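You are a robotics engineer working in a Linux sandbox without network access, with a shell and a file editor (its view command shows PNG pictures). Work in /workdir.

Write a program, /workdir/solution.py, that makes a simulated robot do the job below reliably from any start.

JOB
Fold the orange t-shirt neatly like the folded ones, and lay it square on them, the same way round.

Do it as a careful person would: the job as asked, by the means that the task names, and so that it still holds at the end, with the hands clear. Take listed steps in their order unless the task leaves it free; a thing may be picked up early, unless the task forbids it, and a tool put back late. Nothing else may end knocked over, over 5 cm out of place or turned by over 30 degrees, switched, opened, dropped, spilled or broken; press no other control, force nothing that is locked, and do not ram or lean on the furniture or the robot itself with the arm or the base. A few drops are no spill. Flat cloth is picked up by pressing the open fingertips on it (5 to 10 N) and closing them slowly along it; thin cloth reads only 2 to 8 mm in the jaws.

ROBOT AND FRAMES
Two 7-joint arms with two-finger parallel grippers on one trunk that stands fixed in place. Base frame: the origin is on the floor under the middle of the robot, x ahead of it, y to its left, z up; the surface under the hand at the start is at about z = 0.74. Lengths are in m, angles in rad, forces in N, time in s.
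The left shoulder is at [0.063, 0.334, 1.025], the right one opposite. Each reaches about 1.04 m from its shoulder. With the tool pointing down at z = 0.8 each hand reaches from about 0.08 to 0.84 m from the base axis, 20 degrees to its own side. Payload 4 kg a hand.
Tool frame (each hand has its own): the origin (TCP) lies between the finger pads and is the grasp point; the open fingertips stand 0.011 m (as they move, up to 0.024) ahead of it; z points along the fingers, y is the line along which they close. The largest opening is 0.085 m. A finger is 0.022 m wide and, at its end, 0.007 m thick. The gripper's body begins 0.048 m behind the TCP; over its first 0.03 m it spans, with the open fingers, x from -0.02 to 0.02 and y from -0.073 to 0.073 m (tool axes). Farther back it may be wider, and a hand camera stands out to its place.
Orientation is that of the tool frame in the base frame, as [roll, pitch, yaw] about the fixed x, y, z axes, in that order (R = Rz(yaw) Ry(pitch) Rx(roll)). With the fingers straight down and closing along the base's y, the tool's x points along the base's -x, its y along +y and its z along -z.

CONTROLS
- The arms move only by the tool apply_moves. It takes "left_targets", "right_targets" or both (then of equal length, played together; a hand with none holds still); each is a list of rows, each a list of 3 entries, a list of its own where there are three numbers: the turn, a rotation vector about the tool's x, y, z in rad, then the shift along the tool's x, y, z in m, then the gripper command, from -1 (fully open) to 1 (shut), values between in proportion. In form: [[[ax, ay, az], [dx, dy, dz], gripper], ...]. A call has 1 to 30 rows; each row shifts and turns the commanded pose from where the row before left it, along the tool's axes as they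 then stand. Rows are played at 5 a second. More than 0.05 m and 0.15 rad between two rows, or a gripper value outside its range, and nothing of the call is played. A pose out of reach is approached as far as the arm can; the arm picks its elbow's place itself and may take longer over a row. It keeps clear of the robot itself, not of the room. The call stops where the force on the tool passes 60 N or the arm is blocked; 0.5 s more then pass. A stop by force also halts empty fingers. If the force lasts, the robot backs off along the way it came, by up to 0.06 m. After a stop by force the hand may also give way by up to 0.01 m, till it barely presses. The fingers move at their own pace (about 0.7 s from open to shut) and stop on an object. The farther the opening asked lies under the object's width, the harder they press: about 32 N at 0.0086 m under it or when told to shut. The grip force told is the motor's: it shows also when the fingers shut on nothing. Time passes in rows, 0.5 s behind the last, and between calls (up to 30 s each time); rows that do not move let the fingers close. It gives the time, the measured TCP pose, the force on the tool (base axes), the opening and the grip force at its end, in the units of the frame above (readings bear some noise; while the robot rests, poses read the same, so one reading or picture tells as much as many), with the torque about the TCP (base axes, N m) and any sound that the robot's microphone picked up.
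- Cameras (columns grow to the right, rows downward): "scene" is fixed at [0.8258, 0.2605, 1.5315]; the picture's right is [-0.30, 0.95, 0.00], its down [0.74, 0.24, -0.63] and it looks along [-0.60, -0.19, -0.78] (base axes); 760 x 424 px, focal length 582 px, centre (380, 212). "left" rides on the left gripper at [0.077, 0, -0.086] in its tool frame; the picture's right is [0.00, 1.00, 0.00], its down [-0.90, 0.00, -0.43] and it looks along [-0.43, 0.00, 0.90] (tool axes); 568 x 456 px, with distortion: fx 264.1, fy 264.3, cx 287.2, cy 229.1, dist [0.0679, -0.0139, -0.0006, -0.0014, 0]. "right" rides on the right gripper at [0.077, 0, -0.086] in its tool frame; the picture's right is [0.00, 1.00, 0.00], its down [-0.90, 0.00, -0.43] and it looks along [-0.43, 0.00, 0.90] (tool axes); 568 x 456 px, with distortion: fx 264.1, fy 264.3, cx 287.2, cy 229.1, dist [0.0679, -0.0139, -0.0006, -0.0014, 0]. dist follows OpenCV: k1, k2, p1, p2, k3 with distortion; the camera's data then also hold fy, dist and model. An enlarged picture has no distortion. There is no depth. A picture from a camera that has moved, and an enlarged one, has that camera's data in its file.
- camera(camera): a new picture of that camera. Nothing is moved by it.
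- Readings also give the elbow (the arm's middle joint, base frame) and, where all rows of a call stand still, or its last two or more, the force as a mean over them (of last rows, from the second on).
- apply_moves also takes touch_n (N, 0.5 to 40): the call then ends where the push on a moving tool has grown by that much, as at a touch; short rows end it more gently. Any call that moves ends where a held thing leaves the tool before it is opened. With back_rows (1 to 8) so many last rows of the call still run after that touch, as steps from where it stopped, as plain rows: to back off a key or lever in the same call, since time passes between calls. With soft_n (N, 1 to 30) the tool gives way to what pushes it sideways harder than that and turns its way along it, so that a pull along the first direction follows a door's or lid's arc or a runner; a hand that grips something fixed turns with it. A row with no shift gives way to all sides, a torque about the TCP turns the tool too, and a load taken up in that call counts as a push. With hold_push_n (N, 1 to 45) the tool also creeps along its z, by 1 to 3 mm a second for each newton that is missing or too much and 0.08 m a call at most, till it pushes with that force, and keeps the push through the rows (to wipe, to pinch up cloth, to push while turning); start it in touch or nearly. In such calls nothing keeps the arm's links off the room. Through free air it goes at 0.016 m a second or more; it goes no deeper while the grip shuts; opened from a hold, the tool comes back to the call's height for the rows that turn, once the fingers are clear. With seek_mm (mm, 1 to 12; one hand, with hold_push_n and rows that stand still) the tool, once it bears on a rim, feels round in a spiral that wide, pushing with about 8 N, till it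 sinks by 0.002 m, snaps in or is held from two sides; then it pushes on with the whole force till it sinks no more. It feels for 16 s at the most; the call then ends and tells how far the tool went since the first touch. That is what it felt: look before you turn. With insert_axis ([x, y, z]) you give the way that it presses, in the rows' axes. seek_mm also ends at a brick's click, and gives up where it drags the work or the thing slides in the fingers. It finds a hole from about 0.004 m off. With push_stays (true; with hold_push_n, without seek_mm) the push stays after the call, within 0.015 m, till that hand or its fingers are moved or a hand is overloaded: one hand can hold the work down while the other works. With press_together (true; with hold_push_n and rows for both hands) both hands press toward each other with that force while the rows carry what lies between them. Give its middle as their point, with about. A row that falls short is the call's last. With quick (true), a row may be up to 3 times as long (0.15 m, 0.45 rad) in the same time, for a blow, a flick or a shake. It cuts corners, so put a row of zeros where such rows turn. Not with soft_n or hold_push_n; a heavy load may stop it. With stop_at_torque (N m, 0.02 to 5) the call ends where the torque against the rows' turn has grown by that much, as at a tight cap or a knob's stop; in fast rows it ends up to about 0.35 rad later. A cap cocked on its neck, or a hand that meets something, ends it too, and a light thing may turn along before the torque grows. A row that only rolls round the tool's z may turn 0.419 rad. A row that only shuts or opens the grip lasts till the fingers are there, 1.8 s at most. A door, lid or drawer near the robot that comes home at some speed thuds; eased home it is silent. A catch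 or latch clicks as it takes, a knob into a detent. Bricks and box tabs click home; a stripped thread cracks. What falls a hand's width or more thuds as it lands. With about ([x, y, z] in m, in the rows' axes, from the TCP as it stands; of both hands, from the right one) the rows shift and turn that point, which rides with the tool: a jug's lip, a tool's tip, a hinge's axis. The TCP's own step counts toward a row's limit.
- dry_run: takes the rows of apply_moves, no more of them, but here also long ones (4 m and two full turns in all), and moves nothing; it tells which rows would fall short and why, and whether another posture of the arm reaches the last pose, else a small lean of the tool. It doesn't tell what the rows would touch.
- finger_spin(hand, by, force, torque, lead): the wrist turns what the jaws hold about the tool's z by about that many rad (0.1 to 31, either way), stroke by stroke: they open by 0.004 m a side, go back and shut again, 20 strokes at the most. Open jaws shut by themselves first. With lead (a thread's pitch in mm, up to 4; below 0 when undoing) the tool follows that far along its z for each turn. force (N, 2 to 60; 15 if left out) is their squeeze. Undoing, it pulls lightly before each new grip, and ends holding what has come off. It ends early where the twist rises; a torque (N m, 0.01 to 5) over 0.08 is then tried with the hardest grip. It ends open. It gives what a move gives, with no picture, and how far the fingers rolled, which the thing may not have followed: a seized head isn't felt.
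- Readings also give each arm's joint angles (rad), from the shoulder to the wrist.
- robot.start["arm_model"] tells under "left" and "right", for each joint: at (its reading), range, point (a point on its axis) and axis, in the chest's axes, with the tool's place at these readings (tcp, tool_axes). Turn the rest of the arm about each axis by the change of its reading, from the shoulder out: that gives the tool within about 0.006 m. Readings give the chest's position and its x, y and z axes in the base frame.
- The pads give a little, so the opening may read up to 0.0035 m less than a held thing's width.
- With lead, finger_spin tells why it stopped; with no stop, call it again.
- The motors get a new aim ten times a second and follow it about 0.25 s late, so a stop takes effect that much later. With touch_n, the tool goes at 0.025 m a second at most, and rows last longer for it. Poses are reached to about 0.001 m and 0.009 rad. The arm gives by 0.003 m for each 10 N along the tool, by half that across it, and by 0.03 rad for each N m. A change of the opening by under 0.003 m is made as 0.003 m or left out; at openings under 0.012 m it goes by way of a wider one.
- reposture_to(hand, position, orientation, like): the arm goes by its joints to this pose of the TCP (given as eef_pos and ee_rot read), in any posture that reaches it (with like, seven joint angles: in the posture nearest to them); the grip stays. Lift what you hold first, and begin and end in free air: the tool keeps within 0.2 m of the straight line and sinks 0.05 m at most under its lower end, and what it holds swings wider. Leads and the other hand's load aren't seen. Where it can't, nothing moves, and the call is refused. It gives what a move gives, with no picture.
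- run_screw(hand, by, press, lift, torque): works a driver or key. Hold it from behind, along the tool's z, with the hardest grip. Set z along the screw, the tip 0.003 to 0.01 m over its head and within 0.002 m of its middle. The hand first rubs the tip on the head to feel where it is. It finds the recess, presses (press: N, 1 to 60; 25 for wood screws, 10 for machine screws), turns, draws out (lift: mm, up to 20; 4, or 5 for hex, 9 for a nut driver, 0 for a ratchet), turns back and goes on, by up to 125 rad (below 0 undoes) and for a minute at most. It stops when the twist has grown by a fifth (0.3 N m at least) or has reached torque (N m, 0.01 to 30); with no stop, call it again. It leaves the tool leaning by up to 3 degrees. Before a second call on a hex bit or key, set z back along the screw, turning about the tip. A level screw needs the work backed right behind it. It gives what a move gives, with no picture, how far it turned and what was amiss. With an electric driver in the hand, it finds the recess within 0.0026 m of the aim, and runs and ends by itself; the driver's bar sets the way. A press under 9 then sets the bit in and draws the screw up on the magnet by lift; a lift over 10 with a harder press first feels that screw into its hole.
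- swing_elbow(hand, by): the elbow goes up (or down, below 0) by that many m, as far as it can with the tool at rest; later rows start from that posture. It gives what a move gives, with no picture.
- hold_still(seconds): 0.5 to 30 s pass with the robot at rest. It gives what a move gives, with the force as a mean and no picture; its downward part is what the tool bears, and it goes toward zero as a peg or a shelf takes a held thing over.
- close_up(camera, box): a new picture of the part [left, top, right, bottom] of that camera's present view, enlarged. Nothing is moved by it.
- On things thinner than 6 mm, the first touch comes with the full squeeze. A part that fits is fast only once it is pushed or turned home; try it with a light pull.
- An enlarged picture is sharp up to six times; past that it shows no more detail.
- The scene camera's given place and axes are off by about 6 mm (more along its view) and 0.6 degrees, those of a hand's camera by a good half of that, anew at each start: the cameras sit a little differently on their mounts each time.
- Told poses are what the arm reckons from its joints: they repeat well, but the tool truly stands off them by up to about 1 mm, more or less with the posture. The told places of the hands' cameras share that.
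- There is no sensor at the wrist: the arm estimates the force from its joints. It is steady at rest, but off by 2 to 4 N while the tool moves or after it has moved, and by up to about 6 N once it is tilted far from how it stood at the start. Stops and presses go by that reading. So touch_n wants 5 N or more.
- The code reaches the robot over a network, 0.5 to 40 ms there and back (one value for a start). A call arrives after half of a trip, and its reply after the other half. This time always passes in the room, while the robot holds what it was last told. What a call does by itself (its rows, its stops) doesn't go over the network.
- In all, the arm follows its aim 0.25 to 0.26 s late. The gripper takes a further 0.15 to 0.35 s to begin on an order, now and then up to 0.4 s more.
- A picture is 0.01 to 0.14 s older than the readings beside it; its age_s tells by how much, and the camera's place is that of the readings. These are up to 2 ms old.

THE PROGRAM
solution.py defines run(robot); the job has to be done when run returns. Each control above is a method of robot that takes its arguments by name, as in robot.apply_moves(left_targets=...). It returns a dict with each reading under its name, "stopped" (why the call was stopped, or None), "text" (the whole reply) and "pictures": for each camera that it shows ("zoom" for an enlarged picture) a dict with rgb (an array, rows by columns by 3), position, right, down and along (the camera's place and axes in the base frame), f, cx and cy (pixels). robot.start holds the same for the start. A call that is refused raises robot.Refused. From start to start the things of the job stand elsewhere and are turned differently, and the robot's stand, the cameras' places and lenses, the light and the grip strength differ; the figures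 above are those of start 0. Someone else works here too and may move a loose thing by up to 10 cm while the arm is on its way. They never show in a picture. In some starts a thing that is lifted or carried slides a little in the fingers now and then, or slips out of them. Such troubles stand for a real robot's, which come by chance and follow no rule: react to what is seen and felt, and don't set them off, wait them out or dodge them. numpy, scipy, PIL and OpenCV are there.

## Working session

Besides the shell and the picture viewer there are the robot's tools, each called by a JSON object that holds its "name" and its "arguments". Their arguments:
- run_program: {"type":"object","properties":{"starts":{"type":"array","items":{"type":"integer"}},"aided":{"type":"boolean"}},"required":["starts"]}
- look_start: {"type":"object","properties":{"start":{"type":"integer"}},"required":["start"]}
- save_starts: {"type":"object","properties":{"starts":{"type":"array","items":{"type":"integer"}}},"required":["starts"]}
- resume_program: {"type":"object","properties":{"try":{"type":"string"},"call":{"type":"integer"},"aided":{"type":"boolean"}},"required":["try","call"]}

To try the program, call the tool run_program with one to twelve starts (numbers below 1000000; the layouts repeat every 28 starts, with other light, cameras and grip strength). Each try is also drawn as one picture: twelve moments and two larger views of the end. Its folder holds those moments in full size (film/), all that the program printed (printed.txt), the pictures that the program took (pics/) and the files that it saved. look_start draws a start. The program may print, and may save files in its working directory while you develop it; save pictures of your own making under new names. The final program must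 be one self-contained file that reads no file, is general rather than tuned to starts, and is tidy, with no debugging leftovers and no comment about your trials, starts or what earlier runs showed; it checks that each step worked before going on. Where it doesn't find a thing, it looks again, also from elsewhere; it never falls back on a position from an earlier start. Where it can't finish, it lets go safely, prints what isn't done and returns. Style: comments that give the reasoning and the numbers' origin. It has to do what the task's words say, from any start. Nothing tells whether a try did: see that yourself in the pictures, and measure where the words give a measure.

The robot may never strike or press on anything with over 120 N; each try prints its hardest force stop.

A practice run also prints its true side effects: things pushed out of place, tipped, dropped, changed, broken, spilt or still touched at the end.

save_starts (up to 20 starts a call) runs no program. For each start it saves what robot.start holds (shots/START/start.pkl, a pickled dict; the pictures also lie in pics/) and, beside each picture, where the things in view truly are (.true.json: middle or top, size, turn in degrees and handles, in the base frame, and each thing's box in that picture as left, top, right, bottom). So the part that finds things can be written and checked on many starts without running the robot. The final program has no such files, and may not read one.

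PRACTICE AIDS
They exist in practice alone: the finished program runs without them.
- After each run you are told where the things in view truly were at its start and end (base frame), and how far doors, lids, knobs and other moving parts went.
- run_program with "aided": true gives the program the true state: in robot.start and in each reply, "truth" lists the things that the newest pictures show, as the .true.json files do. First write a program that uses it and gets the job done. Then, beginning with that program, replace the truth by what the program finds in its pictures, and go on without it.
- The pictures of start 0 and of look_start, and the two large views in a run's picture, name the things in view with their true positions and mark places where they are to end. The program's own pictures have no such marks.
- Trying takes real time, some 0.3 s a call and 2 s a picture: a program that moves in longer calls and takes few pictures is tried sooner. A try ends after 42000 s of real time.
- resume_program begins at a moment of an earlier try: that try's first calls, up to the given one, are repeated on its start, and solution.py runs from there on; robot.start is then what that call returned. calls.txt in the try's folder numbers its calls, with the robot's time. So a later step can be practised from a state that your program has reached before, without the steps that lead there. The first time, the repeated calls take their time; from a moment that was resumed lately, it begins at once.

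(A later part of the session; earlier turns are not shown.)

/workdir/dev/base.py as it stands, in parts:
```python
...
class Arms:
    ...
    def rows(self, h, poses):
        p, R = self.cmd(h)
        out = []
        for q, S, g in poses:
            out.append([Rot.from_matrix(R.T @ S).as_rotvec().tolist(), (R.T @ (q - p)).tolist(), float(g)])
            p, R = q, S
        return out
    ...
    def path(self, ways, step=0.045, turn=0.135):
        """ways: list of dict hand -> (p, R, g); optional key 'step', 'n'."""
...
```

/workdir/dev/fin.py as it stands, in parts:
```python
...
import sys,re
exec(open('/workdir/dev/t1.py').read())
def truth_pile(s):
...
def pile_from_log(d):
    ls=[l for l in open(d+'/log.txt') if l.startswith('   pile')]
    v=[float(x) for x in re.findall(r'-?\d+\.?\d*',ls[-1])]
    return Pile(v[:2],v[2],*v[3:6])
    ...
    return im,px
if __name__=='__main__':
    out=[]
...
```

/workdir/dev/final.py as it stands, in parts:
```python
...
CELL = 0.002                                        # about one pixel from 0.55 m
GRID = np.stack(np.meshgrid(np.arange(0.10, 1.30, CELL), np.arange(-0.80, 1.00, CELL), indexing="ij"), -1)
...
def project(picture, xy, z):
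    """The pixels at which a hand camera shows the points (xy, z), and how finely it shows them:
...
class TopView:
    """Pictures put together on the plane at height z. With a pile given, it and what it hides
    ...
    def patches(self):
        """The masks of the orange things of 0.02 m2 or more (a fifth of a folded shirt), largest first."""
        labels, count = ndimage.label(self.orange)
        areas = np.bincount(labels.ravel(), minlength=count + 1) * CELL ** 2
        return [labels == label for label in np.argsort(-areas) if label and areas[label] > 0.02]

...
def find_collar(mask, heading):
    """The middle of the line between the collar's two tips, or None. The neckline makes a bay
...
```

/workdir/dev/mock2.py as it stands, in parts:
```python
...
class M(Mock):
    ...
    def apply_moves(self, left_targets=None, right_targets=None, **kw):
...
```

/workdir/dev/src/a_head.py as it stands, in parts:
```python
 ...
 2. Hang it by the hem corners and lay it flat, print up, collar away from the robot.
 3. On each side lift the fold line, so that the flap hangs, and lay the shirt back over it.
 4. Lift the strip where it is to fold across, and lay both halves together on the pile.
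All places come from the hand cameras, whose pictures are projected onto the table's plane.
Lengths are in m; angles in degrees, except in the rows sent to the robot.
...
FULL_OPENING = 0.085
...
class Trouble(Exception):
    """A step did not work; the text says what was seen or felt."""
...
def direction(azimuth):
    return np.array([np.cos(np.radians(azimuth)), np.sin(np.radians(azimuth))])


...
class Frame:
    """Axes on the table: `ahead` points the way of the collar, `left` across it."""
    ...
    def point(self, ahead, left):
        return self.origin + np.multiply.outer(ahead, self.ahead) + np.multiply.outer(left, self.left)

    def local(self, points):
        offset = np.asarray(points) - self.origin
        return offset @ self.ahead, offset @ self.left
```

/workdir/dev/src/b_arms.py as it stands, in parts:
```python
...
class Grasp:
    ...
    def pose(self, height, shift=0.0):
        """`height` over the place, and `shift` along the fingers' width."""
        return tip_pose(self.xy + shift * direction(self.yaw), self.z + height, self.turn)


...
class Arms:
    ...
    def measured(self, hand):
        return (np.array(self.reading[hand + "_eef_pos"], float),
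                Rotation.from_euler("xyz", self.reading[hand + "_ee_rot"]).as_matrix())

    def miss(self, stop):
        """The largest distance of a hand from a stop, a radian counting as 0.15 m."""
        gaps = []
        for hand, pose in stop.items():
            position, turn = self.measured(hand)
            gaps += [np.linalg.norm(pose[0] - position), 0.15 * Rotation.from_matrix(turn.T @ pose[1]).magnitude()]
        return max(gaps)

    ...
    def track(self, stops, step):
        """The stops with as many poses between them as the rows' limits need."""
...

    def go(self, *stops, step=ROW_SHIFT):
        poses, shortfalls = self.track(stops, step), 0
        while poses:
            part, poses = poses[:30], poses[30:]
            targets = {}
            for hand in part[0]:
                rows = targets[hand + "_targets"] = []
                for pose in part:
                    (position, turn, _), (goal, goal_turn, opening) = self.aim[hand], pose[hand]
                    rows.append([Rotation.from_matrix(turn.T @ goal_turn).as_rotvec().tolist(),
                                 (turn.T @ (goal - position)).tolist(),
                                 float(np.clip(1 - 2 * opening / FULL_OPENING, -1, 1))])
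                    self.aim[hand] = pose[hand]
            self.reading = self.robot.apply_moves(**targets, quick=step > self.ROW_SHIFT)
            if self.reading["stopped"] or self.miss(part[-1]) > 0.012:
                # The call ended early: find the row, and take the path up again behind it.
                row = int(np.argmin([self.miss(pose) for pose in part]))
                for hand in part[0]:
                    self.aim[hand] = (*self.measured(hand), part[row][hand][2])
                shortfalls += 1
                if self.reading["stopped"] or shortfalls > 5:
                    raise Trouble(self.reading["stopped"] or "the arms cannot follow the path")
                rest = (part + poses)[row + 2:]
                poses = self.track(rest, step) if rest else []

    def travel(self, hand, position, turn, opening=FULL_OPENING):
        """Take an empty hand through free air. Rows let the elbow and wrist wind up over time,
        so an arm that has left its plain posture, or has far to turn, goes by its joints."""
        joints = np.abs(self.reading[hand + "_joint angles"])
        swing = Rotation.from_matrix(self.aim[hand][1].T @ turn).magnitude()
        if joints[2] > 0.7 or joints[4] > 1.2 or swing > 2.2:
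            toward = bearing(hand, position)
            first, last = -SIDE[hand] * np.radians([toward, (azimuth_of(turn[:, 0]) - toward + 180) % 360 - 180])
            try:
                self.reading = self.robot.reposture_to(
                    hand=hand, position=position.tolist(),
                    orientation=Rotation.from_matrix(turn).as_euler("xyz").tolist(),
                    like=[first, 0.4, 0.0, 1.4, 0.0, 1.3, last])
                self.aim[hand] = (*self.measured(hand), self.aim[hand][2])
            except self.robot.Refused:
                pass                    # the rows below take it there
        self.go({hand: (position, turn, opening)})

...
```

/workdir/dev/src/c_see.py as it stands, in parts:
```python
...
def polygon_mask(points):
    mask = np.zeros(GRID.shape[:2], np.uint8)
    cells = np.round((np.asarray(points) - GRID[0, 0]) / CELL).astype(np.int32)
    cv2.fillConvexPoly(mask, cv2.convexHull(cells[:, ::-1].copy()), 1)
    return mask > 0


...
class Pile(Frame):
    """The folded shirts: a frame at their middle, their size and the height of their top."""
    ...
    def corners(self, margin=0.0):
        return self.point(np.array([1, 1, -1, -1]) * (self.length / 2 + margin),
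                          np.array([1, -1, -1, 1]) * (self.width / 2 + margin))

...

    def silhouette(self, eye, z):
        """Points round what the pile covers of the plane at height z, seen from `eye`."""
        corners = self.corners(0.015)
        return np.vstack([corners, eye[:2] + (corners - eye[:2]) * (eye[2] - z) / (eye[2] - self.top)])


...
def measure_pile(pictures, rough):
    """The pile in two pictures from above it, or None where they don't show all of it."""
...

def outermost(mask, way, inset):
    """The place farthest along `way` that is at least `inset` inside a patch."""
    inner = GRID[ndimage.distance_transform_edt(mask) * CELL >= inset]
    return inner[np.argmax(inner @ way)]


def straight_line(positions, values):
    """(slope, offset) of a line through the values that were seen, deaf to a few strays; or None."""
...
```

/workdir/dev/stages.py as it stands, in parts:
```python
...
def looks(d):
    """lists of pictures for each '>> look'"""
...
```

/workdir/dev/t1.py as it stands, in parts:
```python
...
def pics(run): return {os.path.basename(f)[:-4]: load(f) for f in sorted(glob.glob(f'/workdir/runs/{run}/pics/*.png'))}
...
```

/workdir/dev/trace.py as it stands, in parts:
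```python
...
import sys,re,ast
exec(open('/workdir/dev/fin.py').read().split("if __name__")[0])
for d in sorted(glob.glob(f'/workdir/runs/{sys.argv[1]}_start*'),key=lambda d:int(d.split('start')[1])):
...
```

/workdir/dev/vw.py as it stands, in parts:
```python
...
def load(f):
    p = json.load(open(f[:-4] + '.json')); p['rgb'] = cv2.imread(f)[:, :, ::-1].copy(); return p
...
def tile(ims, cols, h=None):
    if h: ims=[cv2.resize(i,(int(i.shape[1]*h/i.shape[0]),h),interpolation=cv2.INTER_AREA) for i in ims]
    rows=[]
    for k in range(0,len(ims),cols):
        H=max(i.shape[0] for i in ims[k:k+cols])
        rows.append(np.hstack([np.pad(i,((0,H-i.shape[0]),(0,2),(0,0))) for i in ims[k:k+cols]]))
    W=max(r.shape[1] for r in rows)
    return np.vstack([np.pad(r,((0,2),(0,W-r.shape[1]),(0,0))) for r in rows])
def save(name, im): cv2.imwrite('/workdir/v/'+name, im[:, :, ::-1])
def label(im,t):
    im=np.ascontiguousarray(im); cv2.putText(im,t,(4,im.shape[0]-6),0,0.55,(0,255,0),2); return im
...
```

View /workdir/v/p.jpg

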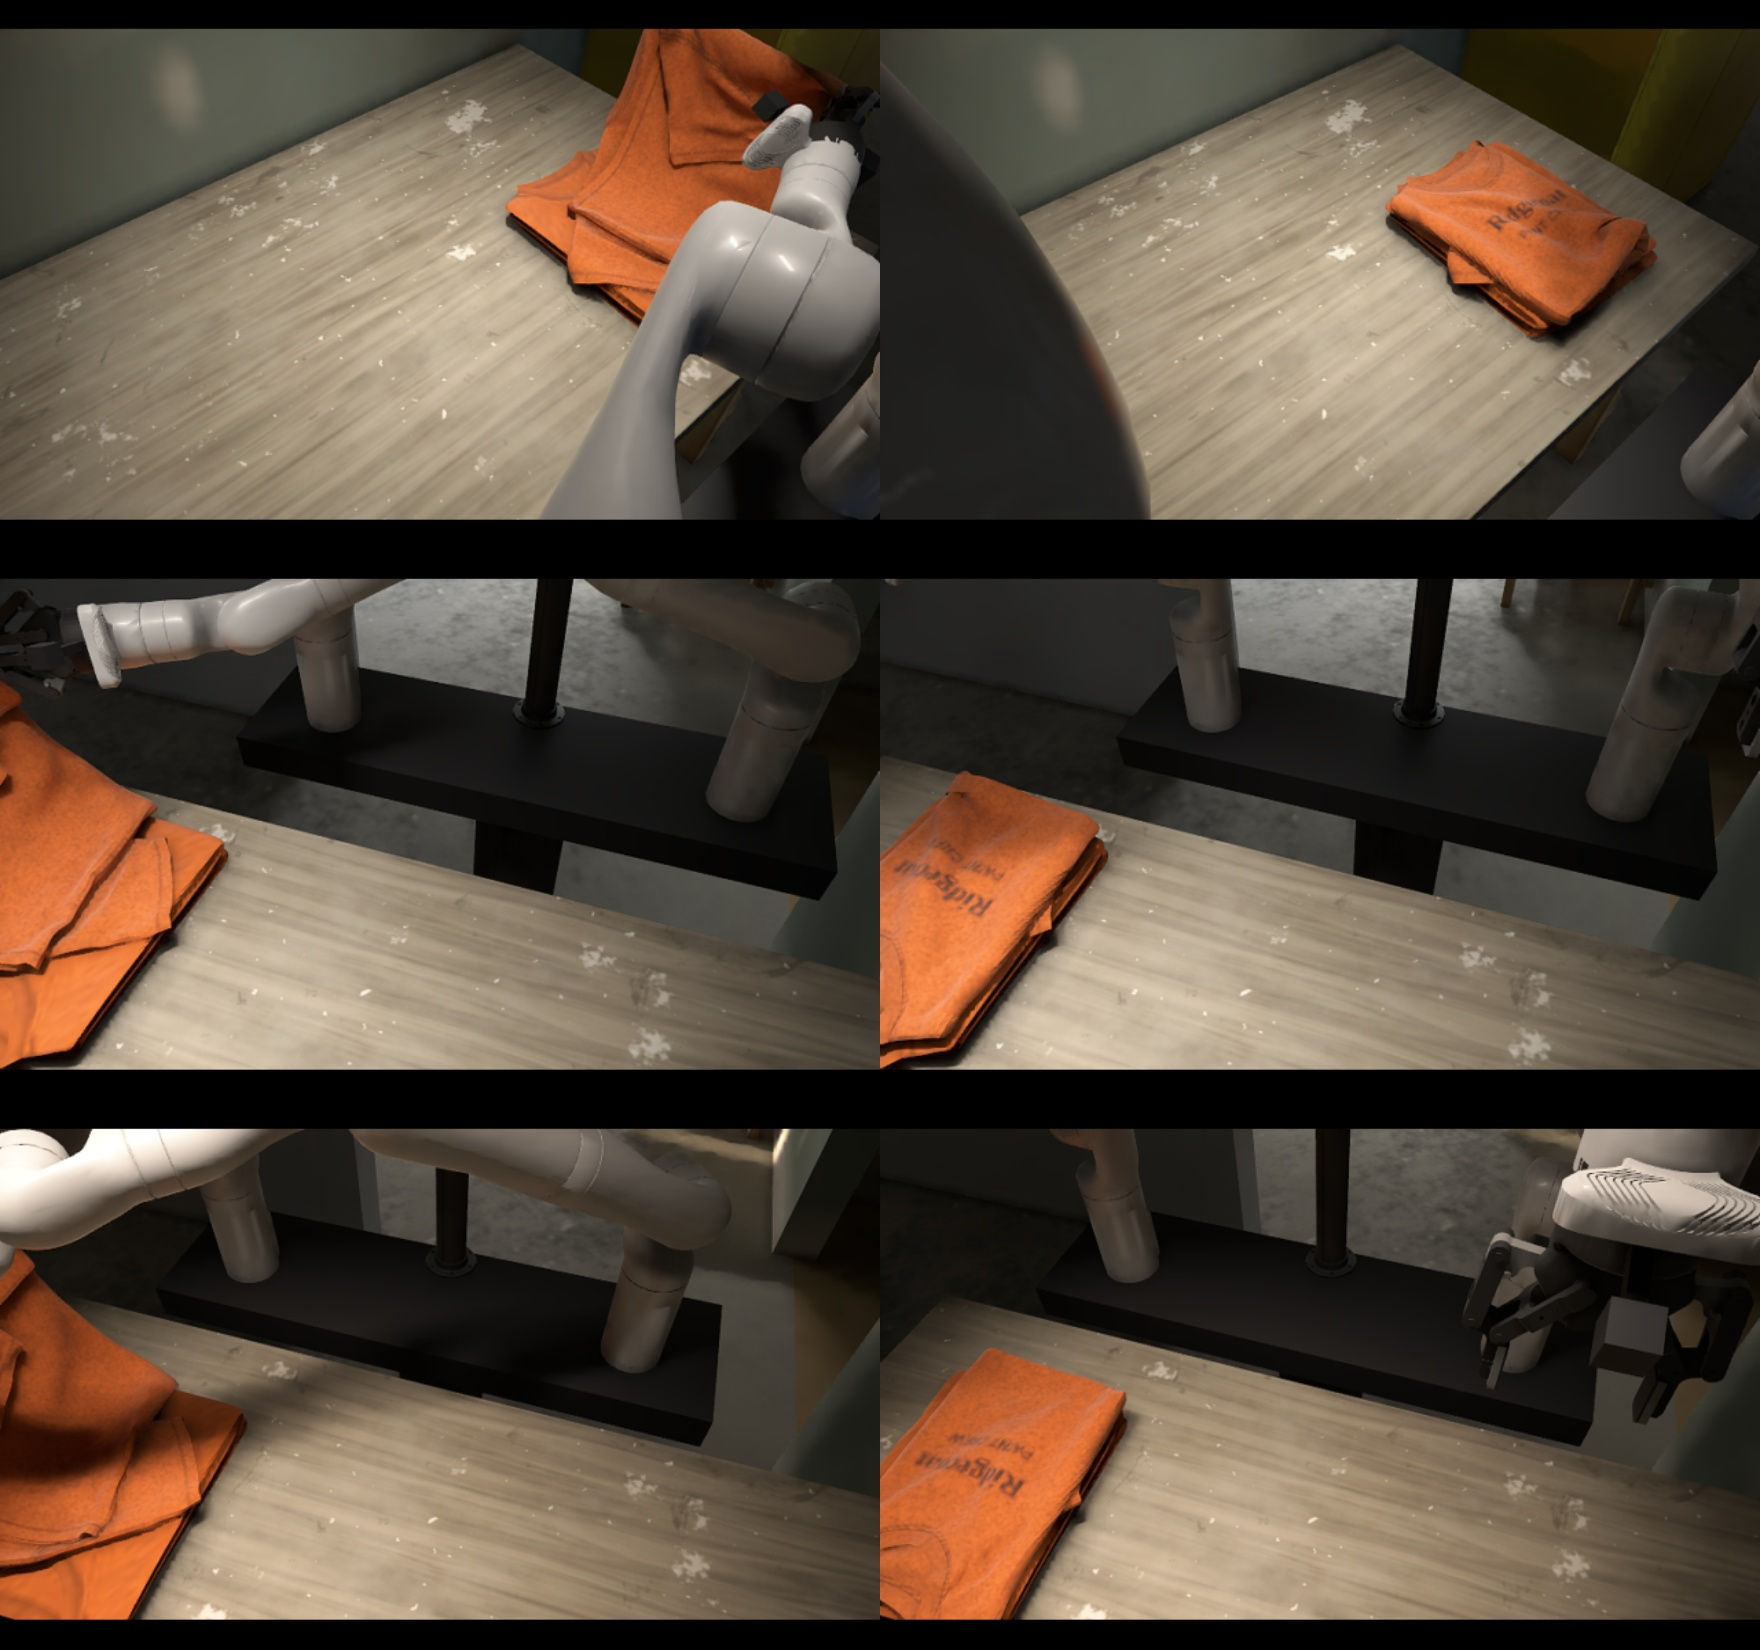

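```bash
cd /workdir; cat > dev/t5.py <<'E'
import sys,re
exec(open('/workdir/dev/stages.py').read().split("if __name__")[0])
exec(open('/workdir/dev/fin.py').read().split("if __name__")[0].split("exec(open('/workdir/dev/t1.py').read())")[1])
for d in sorted(glob.glob('/workdir/runs/025_start*')+glob.glob('/workdir/runs/020_start*')):
    try: pile=pile_from_log(d)
    except Exception: continue
    L=[c for n,c in looks(d) if n=='look']; o=[]
    for k in range(min(4 if '025' in d else 3,len(L))):
        ps=[load(f) for f in L[k] if 'left' in f][-3:]
        v=TopView(ps,pile=pile); m=v.patches()[0]; c=GRID[m]
        o.append(f'{m.sum()*CELL**2:.3f} {np.ptp(c[:,0]):.2f}x{np.ptp(c[:,1]):.2f} bay={find_collar(m,0) is not None:d}')
    print(d[14:],' | '.join(o))
E
python dev/t5.py
```

```text
020_start1 0.092 0.41x0.40 bay=1 | 0.226 0.48x0.60 bay=0 | 0.326 0.69x0.61 bay=1
020_start10 0.092 0.41x0.39 bay=1 | 0.233 0.54x0.60 bay=0 | 0.316 0.68x0.58 bay=1
020_start12 0.092 0.41x0.40 bay=1 | 0.221 0.48x0.60 bay=0 | 0.328 0.70x0.58 bay=1
020_start2 0.092 0.41x0.37 bay=1 | 0.243 0.56x0.60 bay=1 | 0.279 0.67x0.59 bay=1
020_start21 0.090 0.40x0.38 bay=1 | 0.214 0.46x0.59 bay=0 | 0.315 0.69x0.60 bay=1
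020_start3 0.092 0.41x0.40 bay=1 | 0.240 0.54x0.60 bay=0 | 0.312 0.69x0.60 bay=1
020_start4 0.092 0.41x0.39 bay=1 | 0.229 0.50x0.60 bay=1 | 0.331 0.70x0.64 bay=1
020_start5 0.092 0.40x0.39 bay=1 | 0.219 0.47x0.59 bay=0 | 0.318 0.69x0.62 bay=1
020_start6 0.092 0.40x0.40 bay=1 | 0.251 0.54x0.63 bay=0 | 0.294 0.66x0.57 bay=1
020_start7 0.092 0.40x0.39 bay=1 | 0.227 0.49x0.60 bay=0 | 0.325 0.69x0.61 bay=1
020_start8 0.092 0.40x0.38 bay=1 | 0.240 0.55x0.60 bay=0
020_start9 0.091 0.41x0.39 bay=1 | 0.202 0.46x0.59 bay=0 | 0.322 0.70x0.57 bay=1
025_start0 0.092 0.41x0.38 bay=1 | 0.232 0.52x0.61 bay=0 | 0.317 0.70x0.57 bay=1 | 0.172 0.37x0.54 bay=1
025_start11 0.091 0.41x0.38 bay=1 | 0.217 0.47x0.59 bay=0 | 0.256 0.58x0.55 bay=1 | 0.149 0.42x0.43 bay=1
025_start13 0.092 0.41x0.39 bay=1 | 0.251 0.56x0.61 bay=0 | 0.297 0.65x0.59 bay=1 | 0.173 0.37x0.58 bay=1
025_start14 0.092 0.41x0.39 bay=1 | 0.232 0.54x0.60 bay=0 | 0.318 0.70x0.61 bay=1 | 0.177 0.38x0.58 bay=1
025_start15 0.092 0.40x0.40 bay=1 | 0.217 0.45x0.61 bay=0 | 0.231 0.53x0.56 bay=1 | 0.162 0.44x0.55 bay=1
025_start18 0.092 0.41x0.40 bay=1 | 0.215 0.49x0.60 bay=0 | 0.326 0.69x0.59 bay=1
025_start20 0.091 0.41x0.39 bay=1 | 0.213 0.47x0.59 bay=0 | 0.324 0.69x0.60 bay=1 | 0.170 0.37x0.54 bay=1
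025_start24 0.091 0.41x0.40 bay=1 | 0.244 0.56x0.59 bay=1 | 0.310 0.69x0.63 bay=1 | 0.143 0.38x0.51 bay=1
025_start25 0.091 0.41x0.38 bay=1 | 0.223 0.48x0.59 bay=0 | 0.301 0.66x0.57 bay=1 | 0.129 0.36x0.42 bay=1
025_start26 0.091 0.41x0.40 bay=1 | 0.225 0.50x0.60 bay=1 | 0.312 0.67x0.62 bay=1 | 0.171 0.36x0.56 bay=1
025_start4 0.092 0.41x0.39 bay=1 | 0.239 0.55x0.62 bay=1 | 0.310 0.69x0.54 bay=1 | 0.178 0.39x0.55 bay=1
025_start7 0.091 0.40x0.39 bay=1 | 0.223 0.49x0.58 bay=0 | 0.305 0.65x0.57 bay=1 | 0.168 0.37x0.54 bay=1
```

```bash
cd /workdir/dev; cp -r src old/src_025; python - <<'E'
import re
def sub(f,a,b):
    s=open(f).read(); assert s.count(a)==1,(f,a,s.count(a)); open(f,'w').write(s.replace(a,b))
sub('src/a_head.py',''' 3. On each side lift the fold line, so that the flap hangs, and lay the shirt back over it.
 4. Lift the strip where it is to fold across, and lay both halves together on the pile.
''',''' 3. Lift it where it is to fold across, and lay it down doubled, with its lower half underneath.
 4. Lift it by its left fold line, so that the left flap hangs behind the body, and lower it
    onto the pile in a zigzag: the right flap goes down first, then the body over both flaps.
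''')
s=open('src/b_arms.py').read()
i=s.index('    def go(self'); j=s.index('    def travel(')
s=s[:i]+'''    def go(self, *stops, step=ROW_SHIFT):
        """Play a path in calls of 30 rows. A row that falls short ends its call, and the robot then
        counts from where the hand is; so each call is reckoned from the measured poses."""
        poses, shortfalls = self.track(stops, step), 0
        while poses:
            part, targets = poses[:30], {}
            for hand in part[0]:
                chain = [self.aim[hand]] + [pose[hand] for pose in part]
                targets[hand + "_targets"] = [
                    [Rotation.from_matrix(turn.T @ goal_turn).as_rotvec().tolist(), (turn.T @ (goal - position)).tolist(),
                     float(np.clip(1 - 2 * opening / FULL_OPENING, -1, 1))]
                    for (position, turn, _), (goal, goal_turn, opening) in zip(chain, chain[1:])]
            self.reading = self.robot.apply_moves(**targets, quick=step > self.ROW_SHIFT)
            short = bool(self.reading["stopped"]) or self.miss(part[-1]) > 0.012
            row = int(np.argmin([self.miss(pose) for pose in part])) if short else len(part) - 1
            for hand in part[0]:
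                self.aim[hand] = (*self.measured(hand), part[row][hand][2])
            shortfalls += short
            if self.reading["stopped"] or shortfalls > 5:
                raise Trouble(self.reading["stopped"] or "the arms cannot follow the path")
            rest = poses[row + 1 + short:]      # without the row that could not be reached
            poses = self.track(rest, step) if rest else []

'''+s[j:]
open('src/b_arms.py','w').write(s)

sub('src/c_see.py','''def outermost(mask''','''def refit_pile(pictures, pile):
    """The pile as its right and near edges now place it; the shirt never covers those. Or None."""
    view = TopView(pictures, pile.top)
    masks = [mask for mask in view.patches() if (mask & polygon_mask(pile.corners())).any()]
    if not masks:
        return None
    mask, ahead = max(masks, key=lambda mask: (mask & polygon_mask(pile.corners())).sum()), np.arange(-0.12, 0.10, 0.01)
    side = straight_line(ahead, -view.edge(mask, pile.point(ahead, 0), -pile.left))
    if not side:
        return None
    edge = Frame(pile.point(0, side[1]), pile.heading + np.degrees(np.arctan(side[0])))
    back = view.edge(mask, edge.point(0, np.arange(0.03, 0.12, 0.01)), -edge.ahead)
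    if np.isnan(back).all():
        return None
    return Pile(edge.point(pile.length / 2 - np.nanmedian(back), pile.width / 2), edge.heading, pile.length, pile.width, pile.top)


def outermost(mask''')
sub('src/c_see.py','''    def silhouette(''','''    def offset(self, other):
        """The largest distance between a corner of this pile and that of another."""
        return np.linalg.norm(self.corners() - other.corners(), axis=1).max()

    def silhouette(''')
E
cat > t6.py <<'E'
import sys,re
exec(open('/workdir/dev/stages.py').read().split("if __name__")[0])
exec(open('/workdir/dev/fin.py').read().split("if __name__")[0].split("exec(open('/workdir/dev/t1.py').read())")[1])
rng=np.random.default_rng(0)
for d in sorted(glob.glob('/workdir/runs/025_start*')):
    pile=pile_from_log(d); P=pics(os.path.basename(d)); r=[p for k,p in P.items() if 'right' in k and k[:3]!='000']
    q=refit_pile(r[3:5],pile); o=[round(q.offset(pile),4), np.round(pile.local(q.origin),4), round(q.heading-pile.heading,1)]
    for k in range(4):
        w=Pile(pile.origin+0.1*direction(90*k+20),pile.heading+rng.normal()*8,pile.length,pile.width,pile.top)
        w=refit_pile(r[3:5],w); w=w and refit_pile(r[3:5],w); o.append(w and round(w.offset(pile),3))
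    if 'TROUBLE' not in open(d+'/printed.txt').read():
        k=measure_pile(r[-2:],pile); o.append(k and (round(k.offset(pile),3),np.round([k.length,k.width,k.top-pile.top],3)))
    print(d[14:],*o)
E
python t6.py
```

```text
025_start0 0.0146 [ 0.0021 -0.0011] -3.2 0.014 0.014 0.015 0.014 (np.float64(0.019), array([0.366, 0.275, 0.033]))
025_start11 0.0212 [ 0.0039 -0.0024] -4.3 0.021 0.021 0.021 0.02
025_start13 0.0178 [ 0.0037 -0.0006] -3.8 0.016 0.016 0.017 0.016 (np.float64(0.02), array([0.357, 0.271, 0.032]))
025_start14 0.0142 [ 0.0028 -0.0015] -2.9 0.013 0.012 0.013 0.013 (np.float64(0.013), array([0.36 , 0.274, 0.033]))
025_start15 0.0127 [ 0.0033 -0.0004] -2.6 0.012 0.011 0.012 0.013
025_start18 0.0093 [ 0.0016 -0.001 ] -1.9 0.009 0.013 0.01 0.011
025_start20 0.0158 [ 0.0023 -0.0011] -3.4 0.018 0.017 0.015 0.016 (np.float64(0.014), array([0.351, 0.271, 0.035]))
025_start24 0.0172 [ 0.0037 -0.0008] -3.6 0.017 0.016 0.017 0.019 (np.float64(0.018), array([0.375, 0.286, 0.027]))
025_start25 0.0181 [ 0.0032 -0.0016] -3.8 0.018 0.017 0.019 0.018 (np.float64(0.016), array([0.338, 0.281, 0.031]))
025_start26 0.0187 [0.0024 0.0003] -4.3 0.017 0.017 0.018 0.017 (np.float64(0.021), array([0.352, 0.274, 0.03 ]))
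025_start4 0.016 [0.0033 0.0001] -3.4 0.014 0.015 0.014 0.017 (np.float64(0.013), array([0.364, 0.287, 0.036]))
025_start7 0.013 [ 0.0014 -0.0011] -2.9 0.012 0.012 0.012 0.012 (np.float64(0.016), array([0.353, 0.278, 0.031]))
```

```bash
cd /workdir/dev; cat > hm.py <<'E'
# hm.py RUN [starts]: height map of the packet from the two last pictures
import sys,re
exec(open('/workdir/dev/fin.py').read().split("if __name__")[0])
out=[]
for d in sorted(glob.glob(f'/workdir/runs/{sys.argv[1]}_start*'),key=lambda d:int(d.split('start')[1])):
    s=d.split('start')[1]
    if len(sys.argv)>2 and s not in sys.argv[2:]: continue
    if re.search('TROUBLE|Traceback',open(d+'/printed.txt').read()): continue
    pile=pile_from_log(d); r=[p for k,p in pics(os.path.basename(d)).items() if 'right' in k][-2:]
    a,l=np.meshgrid(np.arange(.22,-.22,-.002),np.arange(.18,-.18,-.002),indexing='ij'); P=pile.point(a,l)
    ims=[np.log(p['rgb'].astype(np.float32).mean(-1)+4) for p in r]; zs=np.arange(0.735,0.86,0.001); S=[]
    G=lambda x,s:cv2.GaussianBlur(x,(0,0),s)
    for z in zs:
        v=[cv2.remap(i,*project(p,P,z)[:2],cv2.INTER_LINEAR) for p,i in zip(r,ims)]
        v=[G(x,0.7)-G(x,3) for x in v]; v=[x/np.sqrt(G(x*x,3)+1e-6) for x in v]
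        S.append(G(v[0]*v[1],5))
    H=zs[np.argmax(S,0)]
    im=cv2.applyColorMap(np.clip((H-0.735)/0.11*255,0,255).astype(np.uint8),cv2.COLORMAP_TURBO)[...,::-1]
    im=cv2.resize(im,None,fx=2,fy=2,interpolation=cv2.INTER_NEAREST)
    aa,ll=pile.local(pile.corners()); cv2.polylines(im,[np.round(np.c_[(.18-ll)/.001,(.22-aa)/.001]).astype(np.int32)],True,(255,255,255),1)
    out.append(label(np.ascontiguousarray(im),s))
save('p.jpg',tile(out,5))
E
python hm.py 025
```

```text
(no output)
```

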